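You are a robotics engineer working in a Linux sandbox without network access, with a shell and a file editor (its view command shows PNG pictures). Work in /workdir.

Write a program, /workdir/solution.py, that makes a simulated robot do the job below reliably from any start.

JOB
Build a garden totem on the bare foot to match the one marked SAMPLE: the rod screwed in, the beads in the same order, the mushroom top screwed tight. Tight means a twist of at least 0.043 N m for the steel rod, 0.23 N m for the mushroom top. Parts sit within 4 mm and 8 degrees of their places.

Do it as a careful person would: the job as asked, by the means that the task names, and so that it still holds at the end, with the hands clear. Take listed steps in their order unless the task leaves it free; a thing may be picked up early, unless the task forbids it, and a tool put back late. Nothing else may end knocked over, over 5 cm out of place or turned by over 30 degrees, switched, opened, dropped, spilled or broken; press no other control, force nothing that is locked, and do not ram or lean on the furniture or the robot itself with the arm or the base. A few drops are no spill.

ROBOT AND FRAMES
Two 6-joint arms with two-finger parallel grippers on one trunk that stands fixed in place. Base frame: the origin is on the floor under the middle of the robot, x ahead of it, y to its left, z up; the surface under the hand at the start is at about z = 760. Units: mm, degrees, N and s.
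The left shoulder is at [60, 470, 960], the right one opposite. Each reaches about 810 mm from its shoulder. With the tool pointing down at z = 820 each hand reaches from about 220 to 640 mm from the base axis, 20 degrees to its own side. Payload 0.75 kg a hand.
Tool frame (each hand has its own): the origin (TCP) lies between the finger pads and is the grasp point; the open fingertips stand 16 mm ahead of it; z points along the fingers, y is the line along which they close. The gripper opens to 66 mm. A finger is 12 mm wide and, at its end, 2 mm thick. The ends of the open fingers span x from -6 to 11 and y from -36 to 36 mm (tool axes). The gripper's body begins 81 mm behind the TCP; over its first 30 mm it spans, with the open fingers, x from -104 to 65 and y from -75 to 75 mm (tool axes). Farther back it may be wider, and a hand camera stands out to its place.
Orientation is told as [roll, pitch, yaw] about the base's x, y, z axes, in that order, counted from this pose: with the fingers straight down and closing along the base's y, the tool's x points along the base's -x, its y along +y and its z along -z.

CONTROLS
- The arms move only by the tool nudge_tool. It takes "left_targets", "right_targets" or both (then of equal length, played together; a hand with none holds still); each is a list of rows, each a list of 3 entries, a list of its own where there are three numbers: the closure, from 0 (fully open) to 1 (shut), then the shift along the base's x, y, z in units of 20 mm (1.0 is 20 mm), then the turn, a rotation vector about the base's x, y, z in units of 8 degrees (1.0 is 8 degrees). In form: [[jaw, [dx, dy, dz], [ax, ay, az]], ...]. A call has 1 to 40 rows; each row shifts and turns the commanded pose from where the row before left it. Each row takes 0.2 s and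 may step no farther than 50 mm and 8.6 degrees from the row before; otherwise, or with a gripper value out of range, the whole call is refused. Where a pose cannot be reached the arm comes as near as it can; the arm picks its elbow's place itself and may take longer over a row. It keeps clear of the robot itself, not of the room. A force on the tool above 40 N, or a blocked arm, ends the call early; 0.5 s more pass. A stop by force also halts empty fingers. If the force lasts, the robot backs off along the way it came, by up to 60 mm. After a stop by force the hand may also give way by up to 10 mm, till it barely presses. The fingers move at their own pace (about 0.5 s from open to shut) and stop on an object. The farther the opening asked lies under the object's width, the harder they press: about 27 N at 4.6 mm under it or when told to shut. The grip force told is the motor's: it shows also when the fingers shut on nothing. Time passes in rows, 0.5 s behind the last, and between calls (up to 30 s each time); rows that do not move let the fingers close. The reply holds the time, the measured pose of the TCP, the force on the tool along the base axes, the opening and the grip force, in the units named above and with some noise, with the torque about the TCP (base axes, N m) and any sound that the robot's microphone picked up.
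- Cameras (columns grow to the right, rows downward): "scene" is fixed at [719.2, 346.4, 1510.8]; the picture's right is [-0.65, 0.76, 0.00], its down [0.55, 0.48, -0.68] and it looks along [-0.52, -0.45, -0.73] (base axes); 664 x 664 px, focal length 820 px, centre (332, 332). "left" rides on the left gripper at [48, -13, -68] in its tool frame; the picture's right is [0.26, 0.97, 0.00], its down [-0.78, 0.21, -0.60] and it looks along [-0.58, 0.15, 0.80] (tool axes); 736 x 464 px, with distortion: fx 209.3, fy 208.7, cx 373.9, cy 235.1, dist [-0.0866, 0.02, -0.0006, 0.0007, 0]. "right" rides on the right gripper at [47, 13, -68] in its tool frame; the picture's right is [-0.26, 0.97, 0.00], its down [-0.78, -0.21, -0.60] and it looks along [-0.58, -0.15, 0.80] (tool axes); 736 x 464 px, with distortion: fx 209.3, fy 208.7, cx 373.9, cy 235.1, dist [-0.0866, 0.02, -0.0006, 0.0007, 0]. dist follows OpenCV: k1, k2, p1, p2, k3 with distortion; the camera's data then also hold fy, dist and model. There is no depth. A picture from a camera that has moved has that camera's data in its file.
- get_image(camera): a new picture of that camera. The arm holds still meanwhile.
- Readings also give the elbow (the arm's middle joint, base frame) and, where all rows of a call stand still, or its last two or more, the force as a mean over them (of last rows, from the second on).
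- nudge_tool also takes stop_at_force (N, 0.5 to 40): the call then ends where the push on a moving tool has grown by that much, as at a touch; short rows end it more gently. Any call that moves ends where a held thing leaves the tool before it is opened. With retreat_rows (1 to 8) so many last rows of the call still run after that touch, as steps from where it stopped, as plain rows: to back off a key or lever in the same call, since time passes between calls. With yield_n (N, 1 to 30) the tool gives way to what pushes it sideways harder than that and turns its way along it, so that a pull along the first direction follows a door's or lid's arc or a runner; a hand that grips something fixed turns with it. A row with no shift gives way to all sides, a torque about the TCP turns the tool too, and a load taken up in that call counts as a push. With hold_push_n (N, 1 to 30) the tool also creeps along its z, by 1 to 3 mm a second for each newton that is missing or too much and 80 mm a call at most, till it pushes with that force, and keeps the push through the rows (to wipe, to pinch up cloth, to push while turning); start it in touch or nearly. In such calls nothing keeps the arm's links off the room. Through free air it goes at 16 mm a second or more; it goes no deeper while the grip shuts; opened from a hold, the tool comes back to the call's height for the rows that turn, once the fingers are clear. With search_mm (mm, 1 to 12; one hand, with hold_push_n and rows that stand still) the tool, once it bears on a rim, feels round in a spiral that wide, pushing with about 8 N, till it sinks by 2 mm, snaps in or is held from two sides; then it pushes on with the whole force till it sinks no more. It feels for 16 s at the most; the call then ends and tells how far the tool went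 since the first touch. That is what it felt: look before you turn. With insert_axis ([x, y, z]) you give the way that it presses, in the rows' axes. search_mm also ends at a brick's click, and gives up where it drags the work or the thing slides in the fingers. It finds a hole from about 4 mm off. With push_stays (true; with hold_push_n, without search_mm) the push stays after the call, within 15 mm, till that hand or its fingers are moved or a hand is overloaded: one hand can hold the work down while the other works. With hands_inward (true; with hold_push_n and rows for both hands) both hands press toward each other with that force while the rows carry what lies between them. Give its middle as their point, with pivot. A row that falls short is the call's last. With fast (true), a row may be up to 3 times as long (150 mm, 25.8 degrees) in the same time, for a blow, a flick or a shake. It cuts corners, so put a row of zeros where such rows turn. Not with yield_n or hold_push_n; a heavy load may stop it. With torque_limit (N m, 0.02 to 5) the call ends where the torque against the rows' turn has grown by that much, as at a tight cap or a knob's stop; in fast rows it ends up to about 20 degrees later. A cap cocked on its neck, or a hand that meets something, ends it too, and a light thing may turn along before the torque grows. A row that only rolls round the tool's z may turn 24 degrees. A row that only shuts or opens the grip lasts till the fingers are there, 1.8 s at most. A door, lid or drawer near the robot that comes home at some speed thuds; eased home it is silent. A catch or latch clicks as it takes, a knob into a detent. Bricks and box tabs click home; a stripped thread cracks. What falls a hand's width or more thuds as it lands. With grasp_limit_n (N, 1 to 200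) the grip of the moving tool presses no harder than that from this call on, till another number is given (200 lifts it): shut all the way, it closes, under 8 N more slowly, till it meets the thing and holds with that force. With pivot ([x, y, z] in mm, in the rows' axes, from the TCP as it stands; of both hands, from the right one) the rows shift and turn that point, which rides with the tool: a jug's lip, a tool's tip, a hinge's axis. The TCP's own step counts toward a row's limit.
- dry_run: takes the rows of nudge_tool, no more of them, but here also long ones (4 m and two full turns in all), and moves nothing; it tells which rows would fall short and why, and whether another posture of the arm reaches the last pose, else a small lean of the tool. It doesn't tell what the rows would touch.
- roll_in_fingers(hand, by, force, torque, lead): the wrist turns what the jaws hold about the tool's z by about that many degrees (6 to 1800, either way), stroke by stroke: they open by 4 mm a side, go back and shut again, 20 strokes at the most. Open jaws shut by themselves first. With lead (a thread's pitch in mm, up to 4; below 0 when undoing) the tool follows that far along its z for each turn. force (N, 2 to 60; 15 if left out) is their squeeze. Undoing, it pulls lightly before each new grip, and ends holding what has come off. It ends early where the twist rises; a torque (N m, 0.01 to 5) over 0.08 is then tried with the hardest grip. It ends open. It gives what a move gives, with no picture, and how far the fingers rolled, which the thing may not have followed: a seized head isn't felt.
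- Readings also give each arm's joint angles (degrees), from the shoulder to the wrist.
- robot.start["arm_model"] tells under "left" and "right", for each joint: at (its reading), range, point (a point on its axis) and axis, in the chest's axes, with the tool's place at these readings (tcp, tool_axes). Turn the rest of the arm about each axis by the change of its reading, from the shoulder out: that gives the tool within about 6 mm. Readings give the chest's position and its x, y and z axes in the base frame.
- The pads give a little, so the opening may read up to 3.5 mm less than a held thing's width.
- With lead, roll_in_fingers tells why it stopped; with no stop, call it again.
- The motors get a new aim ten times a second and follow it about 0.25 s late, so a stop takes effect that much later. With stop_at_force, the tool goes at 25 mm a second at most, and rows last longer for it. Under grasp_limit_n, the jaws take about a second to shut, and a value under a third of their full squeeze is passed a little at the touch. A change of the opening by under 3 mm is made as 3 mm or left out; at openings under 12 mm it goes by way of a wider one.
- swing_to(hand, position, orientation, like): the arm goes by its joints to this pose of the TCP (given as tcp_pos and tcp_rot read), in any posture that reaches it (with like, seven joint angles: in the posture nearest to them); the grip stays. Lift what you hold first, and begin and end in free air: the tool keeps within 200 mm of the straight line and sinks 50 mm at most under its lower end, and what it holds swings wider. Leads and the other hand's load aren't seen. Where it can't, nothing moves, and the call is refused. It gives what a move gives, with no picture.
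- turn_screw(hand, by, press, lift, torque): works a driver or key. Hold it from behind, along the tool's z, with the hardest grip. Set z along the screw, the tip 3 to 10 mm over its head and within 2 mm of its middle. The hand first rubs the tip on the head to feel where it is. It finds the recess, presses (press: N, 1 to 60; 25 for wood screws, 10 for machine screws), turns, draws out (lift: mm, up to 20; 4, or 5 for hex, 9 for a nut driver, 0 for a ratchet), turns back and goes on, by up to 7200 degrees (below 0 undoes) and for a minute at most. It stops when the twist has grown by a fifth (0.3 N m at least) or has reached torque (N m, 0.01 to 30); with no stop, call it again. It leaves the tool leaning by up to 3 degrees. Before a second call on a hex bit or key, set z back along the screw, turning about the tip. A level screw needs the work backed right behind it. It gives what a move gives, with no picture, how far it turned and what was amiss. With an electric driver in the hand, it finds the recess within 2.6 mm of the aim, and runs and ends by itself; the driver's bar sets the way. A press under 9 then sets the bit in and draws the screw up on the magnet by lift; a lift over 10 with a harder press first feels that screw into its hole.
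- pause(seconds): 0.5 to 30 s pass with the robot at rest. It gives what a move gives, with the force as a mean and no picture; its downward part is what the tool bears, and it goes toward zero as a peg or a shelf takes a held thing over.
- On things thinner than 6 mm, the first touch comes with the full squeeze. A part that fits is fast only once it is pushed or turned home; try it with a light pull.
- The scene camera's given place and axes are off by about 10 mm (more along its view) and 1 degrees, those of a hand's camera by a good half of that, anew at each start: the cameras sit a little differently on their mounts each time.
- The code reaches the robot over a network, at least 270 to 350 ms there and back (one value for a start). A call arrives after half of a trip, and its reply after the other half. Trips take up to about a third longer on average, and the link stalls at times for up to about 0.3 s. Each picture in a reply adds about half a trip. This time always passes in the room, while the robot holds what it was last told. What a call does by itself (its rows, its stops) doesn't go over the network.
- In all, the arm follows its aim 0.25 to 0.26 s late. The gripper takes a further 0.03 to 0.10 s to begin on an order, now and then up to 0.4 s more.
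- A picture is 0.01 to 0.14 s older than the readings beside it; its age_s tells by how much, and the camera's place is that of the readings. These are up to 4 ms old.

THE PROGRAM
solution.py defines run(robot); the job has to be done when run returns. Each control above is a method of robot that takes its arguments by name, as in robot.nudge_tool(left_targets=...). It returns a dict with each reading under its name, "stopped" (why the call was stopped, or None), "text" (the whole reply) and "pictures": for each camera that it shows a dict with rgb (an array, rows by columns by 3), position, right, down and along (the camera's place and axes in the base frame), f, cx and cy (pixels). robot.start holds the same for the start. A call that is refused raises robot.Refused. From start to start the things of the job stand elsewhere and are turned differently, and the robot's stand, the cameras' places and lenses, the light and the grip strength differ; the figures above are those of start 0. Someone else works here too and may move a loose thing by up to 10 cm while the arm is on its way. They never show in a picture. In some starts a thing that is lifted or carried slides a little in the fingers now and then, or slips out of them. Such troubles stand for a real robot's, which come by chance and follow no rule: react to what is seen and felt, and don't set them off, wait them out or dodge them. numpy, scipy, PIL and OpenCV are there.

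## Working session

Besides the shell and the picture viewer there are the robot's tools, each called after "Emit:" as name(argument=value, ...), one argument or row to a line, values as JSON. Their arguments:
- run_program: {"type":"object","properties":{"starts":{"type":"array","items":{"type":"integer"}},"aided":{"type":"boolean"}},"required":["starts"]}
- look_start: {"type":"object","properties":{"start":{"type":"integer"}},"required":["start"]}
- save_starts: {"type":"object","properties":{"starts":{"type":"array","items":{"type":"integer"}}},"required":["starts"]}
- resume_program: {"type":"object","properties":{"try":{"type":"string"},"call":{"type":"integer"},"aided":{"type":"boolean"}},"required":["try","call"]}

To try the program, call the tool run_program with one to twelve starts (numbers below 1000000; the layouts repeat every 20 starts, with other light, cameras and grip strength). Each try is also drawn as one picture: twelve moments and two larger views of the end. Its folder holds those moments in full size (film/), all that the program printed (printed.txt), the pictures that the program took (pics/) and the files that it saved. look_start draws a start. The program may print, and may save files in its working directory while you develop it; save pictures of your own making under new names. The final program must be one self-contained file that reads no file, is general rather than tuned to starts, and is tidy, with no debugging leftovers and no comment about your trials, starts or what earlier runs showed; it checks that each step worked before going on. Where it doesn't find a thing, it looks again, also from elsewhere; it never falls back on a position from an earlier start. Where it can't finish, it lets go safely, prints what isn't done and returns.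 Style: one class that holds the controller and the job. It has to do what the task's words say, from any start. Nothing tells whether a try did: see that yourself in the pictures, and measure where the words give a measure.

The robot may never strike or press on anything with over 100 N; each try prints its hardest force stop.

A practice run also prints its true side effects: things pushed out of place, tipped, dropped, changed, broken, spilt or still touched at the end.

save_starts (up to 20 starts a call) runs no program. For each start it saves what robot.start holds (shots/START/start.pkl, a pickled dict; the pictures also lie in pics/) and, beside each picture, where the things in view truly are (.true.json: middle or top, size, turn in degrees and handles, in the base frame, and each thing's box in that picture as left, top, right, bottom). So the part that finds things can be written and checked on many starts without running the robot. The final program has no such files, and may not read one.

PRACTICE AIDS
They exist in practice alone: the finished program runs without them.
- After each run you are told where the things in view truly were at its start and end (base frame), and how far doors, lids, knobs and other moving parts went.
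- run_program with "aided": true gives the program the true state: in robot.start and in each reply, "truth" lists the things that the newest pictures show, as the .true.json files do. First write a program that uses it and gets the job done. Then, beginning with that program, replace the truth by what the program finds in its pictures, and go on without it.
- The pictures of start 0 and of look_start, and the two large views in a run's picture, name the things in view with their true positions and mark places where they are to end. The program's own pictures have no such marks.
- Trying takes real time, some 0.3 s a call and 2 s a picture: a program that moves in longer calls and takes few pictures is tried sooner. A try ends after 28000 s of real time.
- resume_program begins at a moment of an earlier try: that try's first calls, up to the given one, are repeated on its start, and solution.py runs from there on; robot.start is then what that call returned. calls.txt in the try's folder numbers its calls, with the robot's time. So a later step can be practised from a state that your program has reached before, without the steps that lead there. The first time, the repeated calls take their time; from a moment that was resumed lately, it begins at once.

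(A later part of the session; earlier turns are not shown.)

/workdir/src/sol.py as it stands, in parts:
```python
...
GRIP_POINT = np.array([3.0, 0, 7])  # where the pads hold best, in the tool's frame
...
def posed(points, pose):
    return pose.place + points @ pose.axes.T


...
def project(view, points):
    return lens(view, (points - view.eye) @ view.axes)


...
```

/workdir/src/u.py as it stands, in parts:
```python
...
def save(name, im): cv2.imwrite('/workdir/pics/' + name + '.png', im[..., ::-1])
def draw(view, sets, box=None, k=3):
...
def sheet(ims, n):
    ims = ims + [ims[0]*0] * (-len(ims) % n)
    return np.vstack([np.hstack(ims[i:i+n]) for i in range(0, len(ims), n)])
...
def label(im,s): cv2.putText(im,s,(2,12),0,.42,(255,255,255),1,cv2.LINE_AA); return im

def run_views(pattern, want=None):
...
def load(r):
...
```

View /workdir/runs/025_start19/film.png

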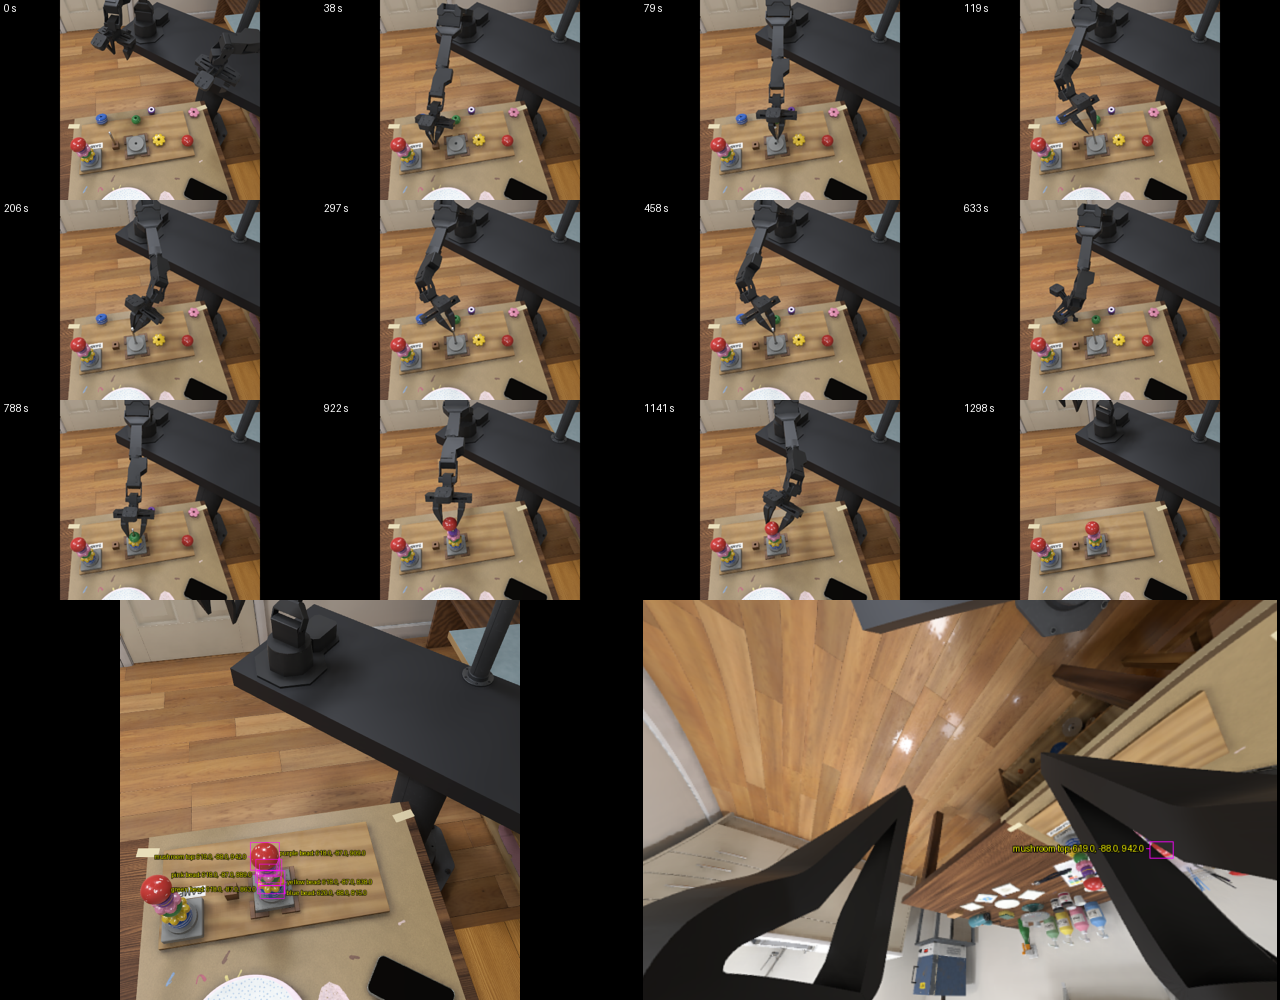

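```bash
cd /workdir/runs; sed -n 8,110p 025_start50/log.txt | cut -c1-200 | grep -v "^ *[0-9]* *[0-9]*   look" 
```

```text
   9    20   grasp steel rod right pose pose([-10. -85.  72.] z[0.0, 0.0, 1.0]) true [-10. -85.  72.] t0 y-90 q [ 50.1  29.1 101.2 -30.6  33.   64.3] lean 25 lack 0.0 ease 0.8
  14    30   sight view steel rod pose([-10. -85.  72.] z[0.0, 0.0, 1.0]) [0.5 0.5 0.5] 0.01 -> pose([ -9.3 -85.2  71.4] z[0.01, -0.0, 1.0] q0.65) | true [-10. -85.  72.] t0 y-90
  16    33   sight view steel rod pose([ -9.3 -85.2  71.4] z[0.01, -0.0, 1.0] q0.65) [0.5 0.5 0.5] 0.01 -> pose([ -8.6 -85.1  71.6] z[0.01, -0.0, 1.0] q0.76) | true [-10. -85.  72.] t0 y-90
  23    41   sight view steel rod pose([ -8.6 -85.1  71.6] z[0.01, -0.0, 1.0] q0.76) [0.5 0.5 0.5] 0.01 -> pose([ -7.9 -83.8  71.6] z[0.02, 0.02, 1.0] q0.77) | true [ -9. -84.  72.] t1 y-90
  28    48   approach steel rod -> pose([ -8.5 -84.2  55.2] z[0.39, 0.06, -0.92]) | true [ -8. -83.  72.] t2 y-90
  30    53   pick_up steel rod -> right | true [-11. -84. 174.] t4 y-91
  32    56      held steel rod est [ -0.4  -2.4 187.6] t0 true [  1.  -5. 188.] t2 y-52 foot [ 0.  0. 15.] t0 y-90 w 4.7
  32    56      hold changed pose([ -2.4  -0.  -10.5] z[-0.42, 0.0, -0.91]) -> pose([  3.9  -0.1 -11.3] z[-0.07, -0.02, -1.0] q0.27) est [ -4.4  -7.1 185.6]
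  34    60      held steel rod est [  1.    0.7 191.9] t0 true [  8.   4. 193.] t23 y-41 foot [ 0.  0. 15.] t0 y-90 w 4.3
  34    60      hold changed pose([  3.9  -0.1 -11.3] z[-0.07, -0.02, -1.0] q0.27) -> pose([-3.6 -1.4 -9.9] z[-0.52, -0.05, -0.85] q0.30) est [  7.1   5.6 191. ]
  36    66      held steel rod est [ -2.3  -3.1 188.4] t0 true [ -3.  -7. 189.] t4 y-41 foot [ 0.  0. 15.] t0 y-90 w 4.2
  62    99      sink -1.0/0 -1.6/0 -1.4/3 -2.1/2 -1.8/2 -1.8/2 0.1/2 -2.2/2 -1.9/1 -0.1/0 -2.6/0 -0.8/2 -0.5/2 -0.7/3 -0.6/3 -1.6/3 -1.5/2 -1.9/2 -1.3/1 -0.8/2 -1.3/1 0.0/1 -2.3/3 -0.2/0 2.0/5 3.8/6
  63    99      held steel rod est [ -9.7   8.4 101.8] t0 true [-10.   5. 102.] t4 y-41 foot [ 0.  0. 15.] t0 y-90 w 3.9
  64   101      length felt [-0.1 -0.  -0.2]
  66   102      held steel rod est [  1.1  -1.7 105.6] t0 true [  0.  -5. 106.] t5 y-41 foot [ 0.  0. 15.] t0 y-90 w 3.8
  76   116      sink -1.8/0 0.6/0 2.1/4 4.0/5 6.0/7
  77   116      held steel rod est [  1.5   2.2 102. ] t1 true [  1.  -1. 102.] t3 y-41 foot [ 0.  0. 15.] t0 y-90 w 3.4
  77   116   touch got -0.0 end [ 2.3  3.1 30. ] true [  1.  -1. 102.] t3 y-41 foot [ 0.  0. 15.] t0 y-90
  79   118      held steel rod est [  2.5   3.3 122.1] t0 true [  2.   0. 122.] t3 y-41 foot [ 0.  0. 15.] t0 y-90 w 3.4
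  79   118      hold changed pose([ -3.8  -1.4 -10.1] z[-0.52, -0.05, -0.85]) -> pose([-9.4 -2.2 -6.7] z[-0.75, -0.12, -0.65] q0.26) est [  7.4   7.8 122.1]
  79   118 PRINT Trouble: the steel rod doesn't go in
  81   122   recover -> None 
  83   125   view_spot [ 0.  0. 92.] 190 0.44 -> view 
  83   125   sight view steel rod pose([-0.1 -0.3 95.5] z[0.0, 0.0, 1.0]) [0.7 0.7 4. ] -> pose([-0.1  1.  97.1] z[-0.0, 0.01, 1.0] q0.70) | true [ 0.  0. 99.] t0 y-42
  83   125 == STEP tighten_rod
  85   128   view_spot [  0.   0. 144.] 150 0.70 0 -> view 
  85   128   sight view steel rod pose([-0.2 -0.3 95.5] z[0.0, 0.0, 1.0]) [0.7 0.7 4. ] -> pose([-0.2  0.8 98.4] z[0.0, 0.01, 1.0] q0.74) | true [ 0.  0. 99.] t0 y-42
  85   128   spare_thread steel rod -> 6.43 | true [ 0.  0. 99.] t0 y-42
  94   149   begin_strokes plan(right 239) steel rod 148.43 -> None | true [ 0.  0. 99.] t0 y-42
 101   162   stroke h148.4 f200 False Tz -0.03 turn 241 [ 0.  1. 98.] t0 y77 foot [ 0.  1. 15.] t0 y-90 Fz [10.6 12.5  1.9]
 105   172   stroke h147.6 f200 False Tz 0.08 turn 242 [-1.  0. 98.] t0 y-165 foot [-1.  0. 15.] t0 y-91 Fz [-2.3 -3.3 -4.5]
 109   181   stroke h146.8 f200 False Tz 0.03 turn 242 [-1.  1. 97.] t0 y-47 foot [-1.  1. 15.] t0 y-90 Fz [ 3.3  4.2 -0.5]
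 113   190   stroke h145.9 f200 False Tz 0.05 turn 242 [ 0.  0. 96.] t0 y71 foot [ 0.  0. 15.] t0 y-91 Fz [-4.9 -6.7 -4.3]
 118   201   stroke h145.1 f200 False Tz 0.01 turn 245 [-1. -1. 95.] t0 y-174 foot [-1. -1. 15.] t0 y-90 Fz [ 4.7  4.5 12.2]
 123   211   stroke h144.3 f200 False Tz 0.04 turn 241 [-1. -1. 94.] t0 y-55 foot [-1. -1. 15.] t0 y-90 Fz [-0.4  0.5  4.8]
 128   222   stroke h143.4 f200 False Tz 0.03 turn 241 [-1. -1. 93.] t0 y64 foot [-1. -1. 15.] t0 y-90 Fz [-0.8 -2.2  8. ]
 132   231   stroke h142.6 f200 False Tz 0.02 turn 240 [-1. -1. 93.] t0 y-176 foot [-1. -1. 15.] t0 y-90 Fz [ 4.5  4.8 -3.2]
 138   243   stroke h142.0 f200 False Tz 0.05 turn 226 [-1. -1. 92.] t0 y-42 foot [-1. -1. 15.] t0 y-90 Fz [10.6 11.8  0.7]
 141   250   view_spot [  0.   0. 144.] 150 0.70 0 -> view 
 141   250   sight view steel rod pose([ 0.  -0.1 95.5] z[0.0, 0.0, 1.0]) [0.7 0.7 4. ] -> pose([ 1.4 -0.4 93.2] z[0.01, 0.0, 1.0] q0.66) | true [-1. -1. 92.] t0 y-42
 141   250   spare_thread steel rod -> 1.16 | true [-1. -1. 92.] t0 y-42
 150   271   begin_strokes plan(right 239) steel rod 143.16 -> None | true [-1. -1. 92.] t0 y-42
 155   281   stroke h143.2 f200 False Tz 0.09 turn 1 [-1.  1. 92.] t0 y-43 foot [-1.  1. 15.] t0 y-90 Fz [-5.  -8.2  0.2]
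 160   292   stroke h142.3 f200 False Tz 0.08 turn 0 [ 0.  0. 92.] t0 y-43 foot [ 0.  0. 15.] t0 y-91 Fz [-2.2 -4.1  3.5]
 167   305   stroke h142.0 f200 False Tz 0.06 turn 1 [ 0.  0. 92.] t0 y-44 foot [ 0.  0. 15.] t0 y-91 Fz [ 6.2  8.1 -0.9]
 172   315   stroke h142.0 f200 False Tz -0.03 turn 0 [ 0.  0. 92.] t0 y-44 foot [ 0.  0. 15.] t0 y-91 Fz [ 9.6 10.8 -0.4]
 177   326   stroke h142.0 f200 False Tz 0.05 turn -1 [ 0.  0. 92.] t0 y-43 foot [ 0.  0. 15.] t0 y-91 Fz [-3.1 -3.7 -0.6]
 177   326 == STEP add blue bead
 177   326   grasp blue bead left pose pose([-119.   -87.6   15.1] z[0.0, 0.0, 1.0] q0.83) true [-119.  -84.   15.] t0 y2 q [-67.6  53.8  61.   -1.2  32.2   1.8] lean 31 lack 0.0 ease 1.0
 188   349   approach blue bead -> pose([-120.1  -83.1   22.8] z[0.18, -0.5, -0.85]) | true [-119.  -84.   15.] t0 y2
 190   353   pick_up blue bead -> left | true [-120.  -82.   50.] t1 y2
 192   356      held blue bead est [  3.5   3.3 195.4] t0 true [  4.   2. 195.] t0 y17 foot [ 0.  0. 15.] t0 y-91 w 48.2
 194   358      held blue bead est [ -0.2  -0.2 182.5] t0 true [  0.  -1. 182.] t0 y17 foot [ 0.  0. 15.] t0 y-91 w 48.2
 202   369      sink -3.2/0 1.4/-4 -0.5/5 -4.0/0 -2.3/0 -0.8/0 0.5/0 -0.5/0
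 203   369      held blue bead est [ -0.4  -0.1 166.5] t0 true [  0.  -1. 166.] t0 y17 foot [ 0.  0. 15.] t0 y-91 w 48.2
 203   369   touch got 12.5 end [ -0.4  -0.1 151.5] true [  0.  -1. 166.] t0 y17 foot [ 0.  0. 15.] t0 y-91
 206   378   let_go left 199.00 -> None 
 207   378   sight view blue bead pose([ 0.2  0.3 45. ] z[0.0, 0.0, 1.0]) [0.7 0.7 4. ] -> pose([-0.1  0.3 44.7] z[-0.0, -0.0, 1.0] q0.35) | true [-1.  0. 45.] t0 y17
 207   378 == STEP add yellow bead
 207   378   grasp yellow bead left pose pose([ -0.3 249.8   2.9] z[0.01, 0.27, 0.96] q0.53) true [  0. 252.   3.] t15 y107 q [ -42.    31.7  100.7   18.1   43.3 -118. ] lean 24 lack 6.2 ease 0.8
 215   392   approach yellow bead -> pose([  0.8 253.   16.5] z[0.2, 0.1, -0.97]) | true [  0. 252.   3.] t15 y107
 217   396   pick_up yellow bead -> left | true [ -4. 253.  43.] t15 y107
 219   402      held yellow bead est [ -0.3  -0.1 190.6] t0 true [ -1.  -1. 190.] t1 y-9 foot [ 0.  0. 15.] t0 y-91 w 51.5
 221   404      held yellow bead est [ -0.6   0.3 171.4] t0 true [ -1.  -1. 171.] t1 y-9 foot [ 0.  0. 15.] t0 y-91 w 51.5
 234   420      sink 0.2/-2 -1.0/1 -1.3/1 -1.6/0 -0.0/-2 0.9/0 -4.0/3 -0.7/-2
 235   420      held yellow bead est [ -0.1   0.8 159.1] t0 true [ -1.   0. 159.] t1 y-9 foot [ 0.  0. 15.] t0 y-91 w 51.5
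 235   420   touch got 12.4 end [ -0.2   0.8 151.6] true [ -1.   0. 159.] t1 y-9 foot [ 0.  0. 15.] t0 y-91
 238   429   let_go left 199.00 -> None 
 239   429   sight view yellow bead pose([ 0.2  0.4 67.5] z[0.0, 0.0, 1.0]) [0.7 0.7 4. ] -> pose([-0.4  0.4 68.7] z[0.0, 0.01, 1.0] q0.48) | true [-1.  0. 68.] t0 y-9
```

```bash
cd /workdir/runs; for d in 025_start*; do echo == $d; awk '/STEP tighten_top/,0' $d/log.txt | grep "stroke h\|spare" | tail -6 | cut -c1-170; done
```

```text
== 025_start17
 421   830   stroke h170.8 f19 False Tz 0.14 turn 112 [ -1.   0. 172.] t0 y44 foot [-1.  0. 15.] t0 y-91 Fz [-10.4   6.7  -0.7]
 425   841   stroke h170.4 f19 False Tz 0.14 turn 112 [ -1.   0. 172.] t0 y-68 foot [-1.  0. 15.] t0 y-91 Fz [-10.1   8.3  -2.5]
 429   854   stroke h170.0 f19 False Tz 0.29 turn 111 [ -1.   0. 172.] t0 y-179 foot [-1.  0. 15.] t0 y-91 Fz [-10.2   5.8  -1.1]
 434   864   stroke h169.7 f19 True Tz -0.06 turn 54 [  0.   1. 172.] t0 y127 foot [ 0.  1. 15.] t0 y-90 Fz [-2.8  1.7 -2.2]
 440   872   stroke h169.7 f19 True Tz -0.39 turn 5 [ -1.   0. 172.] t0 y122 foot [ 0.  0. 15.] t0 y-89 Fz [-8.4 10.6 -0.1]
 443   878   spare_thread mushroom top -> 0.90 | true [ -1.   0. 172.] t0 y122
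== 025_start19
 612  1252   stroke h169.8 f19 False Tz 0.32 turn 64 [  0.4   0.7 172. ] t0 y126 foot [ 0.4  0.7 15. ] t0 y-46 Fz [-13.1 -12.3   0.3]
 617  1261   stroke h169.7 f19 True Tz -0.17 turn 17 [ -0.3   1.4 172. ] t0 y109 foot [ 0.4  0.7 15. ] t0 y-46 Fz [-9.7 -4.4 -0.5]
 621  1274   stroke h169.7 f19 False Tz 0.54 turn 48 [  0.4   0.7 172. ] t0 y61 foot [ 0.4  0.7 15. ] t0 y-46 Fz [-11.8 -11.   -0.5]
 626  1281   stroke h169.7 f19 True Tz -0.48 turn -1 [ -0.3   1.4 172. ] t0 y62 foot [-0.3  1.4 15. ] t0 y-45 Fz [-14.3  -7.1  -1.5]
 631  1287   stroke h169.7 f19 True Tz -0.49 turn 1 [  0.4   0.7 172. ] t0 y61 foot [ 0.4  0.7 15. ] t0 y-44 Fz [-14.4  -5.6  -1.3]
 634  1292   spare_thread mushroom top -> 0.80 | true [  0.4   0.7 172. ] t0 y61
== 025_start40
 406   751   stroke h170.8 f19 False Tz 0.08 turn 112 [  0.   0. 172.] t0 y-178 foot [ 0.  0. 15.] t0 y-91 Fz [ -7.4 -10.5  -0.6]
 410   762   stroke h170.4 f19 False Tz 0.12 turn 112 [  0.   0. 172.] t0 y70 foot [ 0.  0. 15.] t0 y-91 Fz [ -6.3 -10.4  -1.1]
 414   772   stroke h170.0 f19 False Tz 0.26 turn 111 [  0.   0. 172.] t0 y-41 foot [ 0.  0. 15.] t0 y-91 Fz [ -6.5 -10.3  -1.7]
 419   781   stroke h169.7 f19 True Tz -0.19 turn 42 [ -1.   1. 172.] t0 y-83 foot [-1.  1. 15.] t0 y-90 Fz [2.8 4.  0.8]
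 424   787   stroke h169.7 f19 True Tz -0.32 turn 3 [ -1.   1. 172.] t0 y-86 foot [-1.  1. 15.] t0 y-90 Fz [-9.3 -6.8 -5.7]
 427   793   spare_thread mushroom top -> 1.13 | true [ -1.   1. 172.] t0 y-86
== 025_start41
 358   632   stroke h172.2 f19 False Tz 0.03 turn 239 [  0.   0. 173.] t0 y24 foot [ 0.  0. 15.] t0 y-91 Fz [ 2.1 -2.  -3.3]
 362   642   stroke h171.4 f19 False Tz 0.05 turn 240 [  0.   0. 172.] t0 y144 foot [ 0.  0. 15.] t0 y-91 Fz [ -2.8   2.6 -10.9]
 368   654   stroke h170.5 f19 False Tz 0.16 turn 239 [  0.   0. 172.] t0 y-95 foot [ 0.  0. 15.] t0 y-91 Fz [-4.1  5.1 -5.1]
 375   664   stroke h169.7 f19 True Tz -0.35 turn 50 [  0.  -1. 172.] t0 y-145 foot [ 0. -1. 15.] t0 y-90 Fz [ 3.  -2.3  2.1]
 380   671   stroke h169.7 f19 True Tz -0.45 turn 35 [  0.   0. 172.] t0 y-180 foot [ 0.  0. 15.] t0 y-89 Fz [ 3.3 -2.6  1.6]
 383   678   spare_thread mushroom top -> 0.00 | true [  0.   0. 172.] t0 y-180
== 025_start43
 405   728   stroke h172.2 f19 False Tz 0.06 turn 239 [  1.  -1. 173.] t0 y21 foot [ 1. -1. 15.] t0 y-91 Fz [ 12.8 -13.8   3.8]
 410   740   stroke h171.4 f19 False Tz 0.08 turn 240 [  1.  -1. 172.] t0 y141 foot [ 1. -1. 15.] t0 y-91 Fz [ 13.3 -14.6   2.9]
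 417   754   stroke h170.5 f19 False Tz 0.14 turn 240 [  1.  -1. 172.] t0 y-99 foot [ 1. -1. 15.] t0 y-91 Fz [ 12.7 -14.4   2.1]
 424   764   stroke h169.7 f19 True Tz -0.39 turn 77 [  0.  -1. 172.] t0 y-176 foot [ 0. -1. 15.] t0 y-89 Fz [ 1.1 -0.7  1.7]
 430   772   stroke h169.7 f19 True Tz -0.38 turn 13 [  1.  -1. 171.] t0 y171 foot [ 1. -1. 15.] t0 y-89 Fz [-10.6  13.4  -4.7]
 433   779   spare_thread mushroom top -> 0.83 | true [  1.  -1. 171.] t0 y171
== 025_start46
 393   690   stroke h171.1 f19 False Tz 0.10 turn 241 [  1.   1. 173.] t0 y165 foot [ 1.  1. 15.] t0 y-91 Fz [-0.2 -0.9  9.7]
 400   703   stroke h170.3 f19 False Tz 0.06 turn 239 [  0.   1. 172.] t0 y-74 foot [ 0.  1. 15.] t0 y-91 Fz [5.8 4.9 1.6]
 405   714   stroke h169.7 f19 False Tz 0.19 turn 239 [  0.   0. 172.] t0 y47 foot [ 0.  0. 15.] t0 y-91 Fz [ 1.4 -0.4 -2.3]
 413   726   stroke h169.7 f19 True Tz -0.37 turn 65 [  0.   1. 172.] t0 y-18 foot [ 0.  1. 15.] t0 y-89 Fz [0.5 1.1 0.1]
 418   732   stroke h169.7 f19 True Tz -0.39 turn 2 [  0.   0. 172.] t0 y-20 foot [ 0.  0. 15.] t0 y-89 Fz [ 0.1 -0.8 -2.5]
 421   739   spare_thread mushroom top -> 0.00 | true [  0.   0. 172.] t0 y-20
== 025_start50
 397   710   stroke h172.2 f19 False Tz 0.06 turn 240 [  0.   1. 173.] t0 y41 foot [ 0.  1. 15.] t0 y-90 Fz [ 0.1 -1.5  6.8]
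 404   723   stroke h171.4 f19 False Tz 0.08 turn 239 [  0.   0. 172.] t0 y162 foot [ 0.  0. 15.] t0 y-91 Fz [-11.3 -13.6   0.9]
 408   733   stroke h170.5 f19 False Tz 0.18 turn 240 [  0.   0. 172.] t0 y-78 foot [ 0.  0. 15.] t0 y-91 Fz [-6.4 -9.9  1.8]
 416   744   stroke h169.7 f19 True Tz -0.40 turn 79 [  0.   0. 172.] t0 y-157 foot [ 0.  0. 15.] t0 y-89 Fz [ 7.7 11.1  7.4]
 422   752   stroke h169.7 f19 True Tz -0.36 turn 12 [  0.   0. 172.] t0 y-169 foot [ 0.  0. 15.] t0 y-89 Fz [ -9.1 -10.   -0.6]
 425   759   spare_thread mushroom top -> 0.92 | true [  0.   0. 172.] t0 y-169
== 025_start52
 362   626   stroke h172.2 f19 False Tz 0.07 turn 239 [  0.   0. 173.] t0 y-176 foot [ 0.  0. 15.] t0 y-91 Fz [ 2.9 -2.3 -5.3]
 366   636   stroke h171.4 f19 False Tz 0.08 turn 240 [  0.   0. 172.] t0 y-56 foot [ 0.  0. 15.] t0 y-91 Fz [ 12.5 -11.6   0.1]
 370   645   stroke h170.5 f19 False Tz 0.18 turn 239 [  0.   0. 172.] t0 y65 foot [ 0.  0. 15.] t0 y-91 Fz [ 11.2 -10.   10.4]
 375   654   stroke h169.7 f19 True Tz -0.40 turn 69 [  0.   0. 172.] t0 y-4 foot [ 0.  0. 15.] t0 y-89 Fz [1.1 0.2 0.1]
 380   660   stroke h169.7 f19 True Tz -0.40 turn 6 [  0.   0. 172.] t0 y-10 foot [ 0.  0. 15.] t0 y-89 Fz [-2.7  2.7 -2. ]
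 383   667   spare_thread mushroom top -> 1.00 | true [  0.   0. 172.] t0 y-10
== 025_start58
 415   781   stroke h172.2 f19 False Tz 0.04 turn 240 [  0.   0. 173.] t0 y101 foot [ 0.  0. 15.] t0 y-91 Fz [14.  16.5  3.4]
 420   793   stroke h171.4 f19 False Tz 0.04 turn 239 [  0.   0. 172.] t0 y-138 foot [ 0.  0. 15.] t0 y-91 Fz [-6.7 -8.2  0.5]
 424   803   stroke h170.5 f19 False Tz 0.14 turn 239 [  0.   0. 172.] t0 y-17 foot [ 0.  0. 15.] t0 y-91 Fz [11.1 12.7  0.3]
 429   812   stroke h169.7 f19 True Tz -0.38 turn 80 [  0.   1. 172.] t0 y-97 foot [ 0.  1. 15.] t0 y-89 Fz [4.1 4.2 2. ]
 434   820   stroke h169.7 f19 True Tz -0.37 turn 10 [  0.   1. 172.] t0 y-107 foot [ 0.  1. 15.] t0 y-89 Fz [-3.1 -2.2 -1.3]
 437   827   spare_thread mushroom top -> 0.58 | true [  0.   1. 172.] t0 y-107
== 025_start8
 365   652   stroke h172.2 f19 False Tz 0.03 turn 240 [  0.   0. 173.] t0 y9 foot [ 0.  0. 15.] t0 y-91 Fz [2.2 2.4 6.7]
 372   666   stroke h171.4 f19 False Tz 0.07 turn 240 [  0.   0. 172.] t0 y129 foot [ 0.  0. 15.] t0 y-91 Fz [8.6 9.6 5.9]
 379   680   stroke h170.5 f19 False Tz 0.15 turn 239 [  0.  -1. 172.] t0 y-110 foot [-1. -1. 15.] t0 y-90 Fz [-7.3 -8.7 -1. ]
 385   689   stroke h169.7 f19 True Tz -0.25 turn 56 [  0.   0. 172.] t0 y-166 foot [ 0.  0. 15.] t0 y-89 Fz [ 0.4  0.3 -1.4]
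 390   697   stroke h169.7 f19 True Tz -0.45 turn 40 [  0.   0. 172.] t0 y154 foot [ 0.  0. 15.] t0 y-89 Fz [-3.5 -4.   0.7]
 393   704   spare_thread mushroom top -> 0.61 | true [  0.   0. 172.] t0 y154
```

```bash
cd /workdir/src; cat u.py; cat t22.py; cd ../runs; for d in 02[0-5]_start*; do echo $d $(grep "held steel rod" $d/log.txt 2>/dev/null | sed 's/.* w //' | tr '\n' ' '); done | cut -c1-140
```

```text
from sol import *
import pickle, json, glob, time
np.set_printoptions(suppress=True, linewidth=200, precision=2)
def save(name, im): cv2.imwrite('/workdir/pics/' + name + '.png', im[..., ::-1])
def draw(view, sets, box=None, k=3):
    im = np.clip(view.rgb, 0, 255).astype(np.uint8)
    x0, y0, x1, y1 = box or (0, 0, im.shape[1], im.shape[0])
    im = cv2.copyMakeBorder(im, 300, 300, 300, 300, cv2.BORDER_CONSTANT)
    im = cv2.resize(im[y0+300:y1+300, x0+300:x1+300], None, fx=k, fy=k, interpolation=cv2.INTER_CUBIC)
    for pts, col in zip(sets, [(0,255,255),(255,0,255),(255,255,255),(0,0,0)]*9):
        for p in pts:
            if np.abs(p).max()<2000: cv2.circle(im, (int(((p[0] - x0 + .5) * k - .5) * 16), int(((p[1] - y0 + .5) * k - .5) * 16)), 16, col, -1, cv2.LINE_AA, 4)
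    return im
def sheet(ims, n):
    ims = ims + [ims[0]*0] * (-len(ims) % n)
    return np.vstack([np.hstack(ims[i:i+n]) for i in range(0, len(ims), n)])
def shot(i):
    s = pickle.load(open('/workdir/shots/%d/start.pkl' % i, 'rb')); T = {}
    for f in glob.glob('/workdir/shots/%d/pics/*.true.json' % i):
        for t in json.load(open(f))['things']: T[t['name']] = t
    return s, list(T.values())
NAMES = {'blue bead':'blue','yellow bead':'yellow','green bead':'green','pink bead':'pink','purple bead':'purple','mushroom top':'top','steel rod':'rod'}
def board_of(truth):
    f = [t for t in truth if 'totem board' in t['name']][0]; B = about_z(np.radians(f['yaw'] + 90))
    return np.array(f['centre']) * FLAT + B @ [30, 0, 0] + 770 * Z, B
def things(truth, o, B): return {NAMES[t['name']]: Record(p=(np.array(t['centre']) - o) @ B, tilt=t['tilt'], yaw=t['yaw']) for t in truth if t['name'] in NAMES}
def views():
    V=[]
    for d in pickle.load(open('/workdir/src/views.pkl','rb')):
        v=make_view(d['pic']); p,R=d['tool']; v=placed(v,p+R@d['mount'][0],R@d['mount'][1]); v.white=measure_white(v)
        v.tool=d['tool']; v.opening=d['opening']; v.force=d['force']; v.tag='%s/%d'%(d['run'],d['i']); v.parts=things(d['truth'],d['o'],d['B']); v.B=d['B']
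        if v.white is None: v.white=V[-1].white
        V.append(v)
    return V
def start_views():
    V=[]
    for i in range(20):
        s,T=shot(i); o,B=board_of(T)
        for h in SHOULDER:
            v=relative(make_view(s['pictures'][h]),o,B); v.white=measure_white(v)
            if v.white is None: continue
            x,m=search_board(v)
            x,C,q=fit_board(v,BOARD,x,np.diag(np.r_[[15]*3,[.06]*3,.7,.7,.02]**2))
            if q>.35:
                w=shifted(v,x); p,R=read_pose(s,h); m=relative(make_view(s['pictures'][h]),p,R); m=find_mount(m,66)
                Rt=w.axes@m.axes.T; w.tool=(w.eye-Rt@m.eye,Rt); w.opening=66; w.force=0; w.tag='shot%d%s'%(i,h[0]); w.parts=things(T,o,B); w.B=B; V.append(w)
    return V
K=dict(zip(['blue','yellow','green','pink','purple','top'],BEADS+[TOP]))
def prep(v): sort_colours(v); return v
def all_views(): return [prep(v) for v in views()+pickle.load(open('/workdir/src/sviews.pkl','rb'))]
def tilt_of(A): return np.degrees(np.arccos(np.clip(A[2,2],-1,1)))
def show_fit(v,part,f,size=300):
    e=outline(part.solids,relative(v,f.place,f.axes),4); c=project(v,f.place); r=int(36/np.linalg.norm(f.place-v.eye)*209*1.2)
    k=max(1,int(round(size/2/r))); b=(int(c[0])-r,int(c[1])-r,int(c[0])+r,int(c[1])+r)
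    return cv2.resize(draw(v,[e.pixels],b,k),(size,size))
def label(im,s): cv2.putText(im,s,(2,12),0,.42,(255,255,255),1,cv2.LINE_AA); return im

def run_views(pattern, want=None):
    out=[]
    for d in sorted(glob.glob('/workdir/runs/'+pattern)):
        try: V=pickle.load(open(d+'/views.pkl','rb'))[0]
        except Exception: continue
        for r in V:
            r=Record(**r); r.dir=d; r.tag=d.split('/')[-1].replace('_start','/')+':%d'%r.n
            if want is None or want(r): out.append(r)
    return out
PICS={}
def load(r):
    if r.dir not in PICS:
        V=pickle.load(open(r.dir+'/views.pkl','rb'))[0]; F=sorted([f for f in glob.glob(r.dir+'/pics/*.png')],key=lambda f:int(f.split('/')[-1].split('_')[0]))
        PICS[r.dir]=dict(zip([v['n'] for v in V][::-1],F[::-1]))
    f=PICS[r.dir][r.n]; assert r.hand in f,(f,r.tag)
    v=Record(eye=r.eye,axes=r.axes,focal=r.lens[0],middle=r.lens[1],dist=r.lens[2],rgb=cv2.imread(f)[...,::-1].astype(np.float32),white=r.white,quality=r.quality,tag=r.tag)
    tool=Record(**r.tool); v.tool=tool; v.carried=[posed(c,tool) for c in finger_corners(r.opening,-45.)]
    sort_colours(v); return v
from u import *
np.set_printoptions(precision=1)
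R=run_views('0[12]*')
last=None; n=0; E=[]
for r in R:
    key=(r.dir,r.part)
    if r.part and key!=last and r.part in r.truth and r.truth[r.part]['age']==0 and r.dir.split('/')[-1]>='016':
        tool=Record(**r.tool); h=Record(**r.held); t=r.truth[r.part]
        d=(t['p']-posed(h.place,tool)); ti=np.degrees(np.arccos(abs((tool.axes@h.axes)[2,2]))); tt=min(t['tilt'],180-t['tilt']); n+=1; E.append(d@tool.axes)
        if np.linalg.norm(d)>3 or abs(tt-ti)>4: print(r.tag,r.part,d@tool.axes,'tilt est %d true %d'%(ti,tt))
    last=key
print(n,np.median(np.abs(E),0))
020_start1 6.8 6.8 6.8
020_start13 6.9 6.9 6.9
020_start15 6.6 6.6 7.0
020_start16 6.7 6.7 6.7
020_start18 6.7 6.7 6.7 6.7 6.7 6.7 6.7 6.7 6.7 6.7 6.7 6.7 6.7 6.7 6.7 6.7 6.7 6.7 6.7 6.7 6.7 6.7 6.7 6.7 6.7 6.7 6.7 6.7 6.7 6.7 6.7 6.7 
020_start3 6.7 6.7 6.7 6.5 6.7 6.7 6.7 6.7 6.7 6.7 6.7 6.7 6.7 6.7 6.7 6.7 6.7 6.7 6.7 6.7 6.7 6.7 6.7 6.7 6.7 6.7 6.7 6.7 6.7 6.7 6.7 6.7 6
020_start4 6.7 6.7 6.7
020_start5 6.6 6.6 6.6
021_start0 6.8
021_start12 6.8 6.8 6.8 6.8 6.8 6.8 6.8 6.8 6.8 6.8 6.8 6.8 6.8 6.8 6.8 6.8 6.8 6.8 6.8 6.8 6.8 6.8 6.8 6.8 6.8
021_start18 6.7 6.7 6.7 6.7 6.7 6.7 6.7 6.7 6.7 6.7 6.7
021_start3 6.7 6.7 6.7 6.7 6.7 6.7 6.7 6.7 6.7
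021_start6 6.8 6.8 6.8 6.8 6.8 6.8 6.8 6.8 6.8 6.8 6.8 6.8 6.8 6.8 6.8 6.8
021_start9
022_start4
023_start4
024_start10 6.8 6.8 6.8 6.8
024_start11 6.6 6.6 6.6 6.6
024_start12 6.8 6.8 6.8 6.8
024_start14 6.7 6.7 6.7 6.7
024_start17 6.7 6.7 6.7 6.7 6.7 6.7 6.7 6.7 6.7 6.7 6.7
024_start18 6.7 6.7 6.7 6.7 6.7 6.7 6.7 6.7 6.7 6.7
024_start19 6.7 6.7 6.7 6.7 6.7 6.7 6.7 6.7 6.7 6.7 6.7 6.7 6.7 6.7 6.7 6.7 6.7 6.7 6.7 6.7 6.7
024_start6 6.5 6.5 6.5 6.5 6.8 6.8 6.8 6.8 6.8 6.8
024_start8 6.7 6.7 6.7 6.7 6.7 6.7 6.7 6.7 6.7 6.7 6.7 6.7 6.7 6.7 6.7 6.7 6.7 6.7 6.7 6.7 6.7 6.7 6.7 6.7 6.7 6.7 6.7 6.7 6.7 6.7 6.7 6.7 6
024_start9 6.7 6.7 6.7 6.7
025_start17 6.7 6.7 6.7 6.7
025_start19 6.7 6.7 6.7 6.7
025_start40 7.0 7.0 7.0 7.0
025_start41 6.7 6.7 6.7 6.7
025_start43 6.5 6.8 6.8 6.8
025_start46 6.8 6.6 6.6 6.8
025_start50 4.7 4.3 4.2 3.9 3.8 3.4 3.4
025_start52 6.6 6.6 6.6 6.6
025_start58 6.8 6.8 6.8 6.8
025_start8 6.7 6.7 6.7 6.7
```

```bash
cd /workdir/src; grep -n "" ../runs/025_start50/log.txt | sed -n 9,24p | cut -c1-220; cat > t25.py <<'E'
from u import *
import sys
R=run_views('025_start50',lambda r: r.n in (16,23,32,36,63,79))+run_views('025_start52',lambda r: r.part=='steel rod')[:2]
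ims=[]
for r in R:
    v=load(r); c=project(v,posed(GRIP_POINT,v.tool)).astype(int)
    sets=[]
    ims.append(label(draw(v,sets,(c[0]-100,c[1]-120,c[0]+100,c[1]+130),2),r.tag+' w%.1f'%r.opening))
save('a',sheet(ims,4))
E
python3 t25.py
```

```text
9:  12    27   look right q0.57 at [-67.1 -93.  181.3] dq [-0.2 -0.6 -0.7  3.3  1.2 -5.1] foot [-0.1 -0.2] cpu 0.4 | ye [-0.7 -0.1  1.1] t14/16 q0.59; gr [ 0.2 -0.3 -0.1] t0/0 q0.49; pu [-0.5  0.6  0. ] t0/0 q0.70
10:  14    30   look right q0.51 at [-10.6 -83.7 120.3] dq [-0.1 -0.4 -0.7  3.1  1.2 -4.8] foot [-0.2 -0.1] cpu 0.2 | gr [-0.2 -0.3 -0. ] t0/0 q0.41
11:  14    30   sight view steel rod pose([-10. -85.  72.] z[0.0, 0.0, 1.0]) [0.5 0.5 0.5] 0.01 -> pose([ -9.3 -85.2  71.4] z[0.01, -0.0, 1.0] q0.65) | true [-10. -85.  72.] t0 y-90
12:  16    33   look right q0.52 at [ -8.4 -84.8  80.3] dq [-0.1 -0.5 -0.5  3.2  1.2 -4.8] foot [-0.2  0.1] cpu 0.2 | 
13:  16    33   sight view steel rod pose([ -9.3 -85.2  71.4] z[0.01, -0.0, 1.0] q0.65) [0.5 0.5 0.5] 0.01 -> pose([ -8.6 -85.1  71.6] z[0.01, -0.0, 1.0] q0.76) | true [-10. -85.  72.] t0 y-90
14:  23    41   look right q0.46 at [ -7.6 -82.6  61.2] dq [-0.1 -0.6 -0.4  3.2  1.2 -4.8] foot [-0.1  0.1] cpu 0.2 | 
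15:  23    41   sight view steel rod pose([ -8.6 -85.1  71.6] z[0.01, -0.0, 1.0] q0.76) [0.5 0.5 0.5] 0.01 -> pose([ -7.9 -83.8  71.6] z[0.02, 0.02, 1.0] q0.77) | true [ -9. -84.  72.] t1 y-90
16:  28    48   approach steel rod -> pose([ -8.5 -84.2  55.2] z[0.39, 0.06, -0.92]) | true [ -8. -83.  72.] t2 y-90
17:  30    53   pick_up steel rod -> right | true [-11. -84. 174.] t4 y-91
18:  32    56   look right q0.54 at [  1.1  -0.9 177. ] dq [-0.3 -0.6 -0.4  3.1  1.2 -4.7] foot [-0.1 -0.1] cpu 0.4 | ye [-0.2 -1.2  0.5] t14/16 q0.66; gr [-0.6  0.1  0.3] t0/0 q0.60; pu [-0.2 -0.5 -0. ] t0/0 q0.74
19:  32    56      held steel rod est [ -0.4  -2.4 187.6] t0 true [  1.  -5. 188.] t2 y-52 foot [ 0.  0. 15.] t0 y-90 w 4.7
20:  32    56      hold changed pose([ -2.4  -0.  -10.5] z[-0.42, 0.0, -0.91]) -> pose([  3.9  -0.1 -11.3] z[-0.07, -0.02, -1.0] q0.27) est [ -4.4  -7.1 185.6]
21:  34    60   look right q0.50 at [  4.3   4.1 180.9] dq [-0.4 -0.7 -0.2  2.9  0.8 -4.7] foot [-0.4 -0.2] cpu 0.6 | ye [-0.5  1.1  0.5] t17/16 q0.61; gr [-0.6 -0.  -0. ] t0/0 q0.56; pi [ 1.  -2.3  0.1] t19/16 q0.56; pu
22:  34    60      held steel rod est [  1.    0.7 191.9] t0 true [  8.   4. 193.] t23 y-41 foot [ 0.  0. 15.] t0 y-90 w 4.3
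23:  34    60      hold changed pose([  3.9  -0.1 -11.3] z[-0.07, -0.02, -1.0] q0.27) -> pose([-3.6 -1.4 -9.9] z[-0.52, -0.05, -0.85] q0.30) est [  7.1   5.6 191. ]
24:  36    66   look right q0.59 at [ -1.7  -1.1 177.9] dq [-0.4 -0.8  0.1  3.1  1.  -4.7] foot [-0.1 -0.1] cpu 0.3 | ye [ 0.4 -0.6  0.3] t15/16 q0.61; pu [ 0.1 -0.7 -0. ] t0/0 q0.73
```

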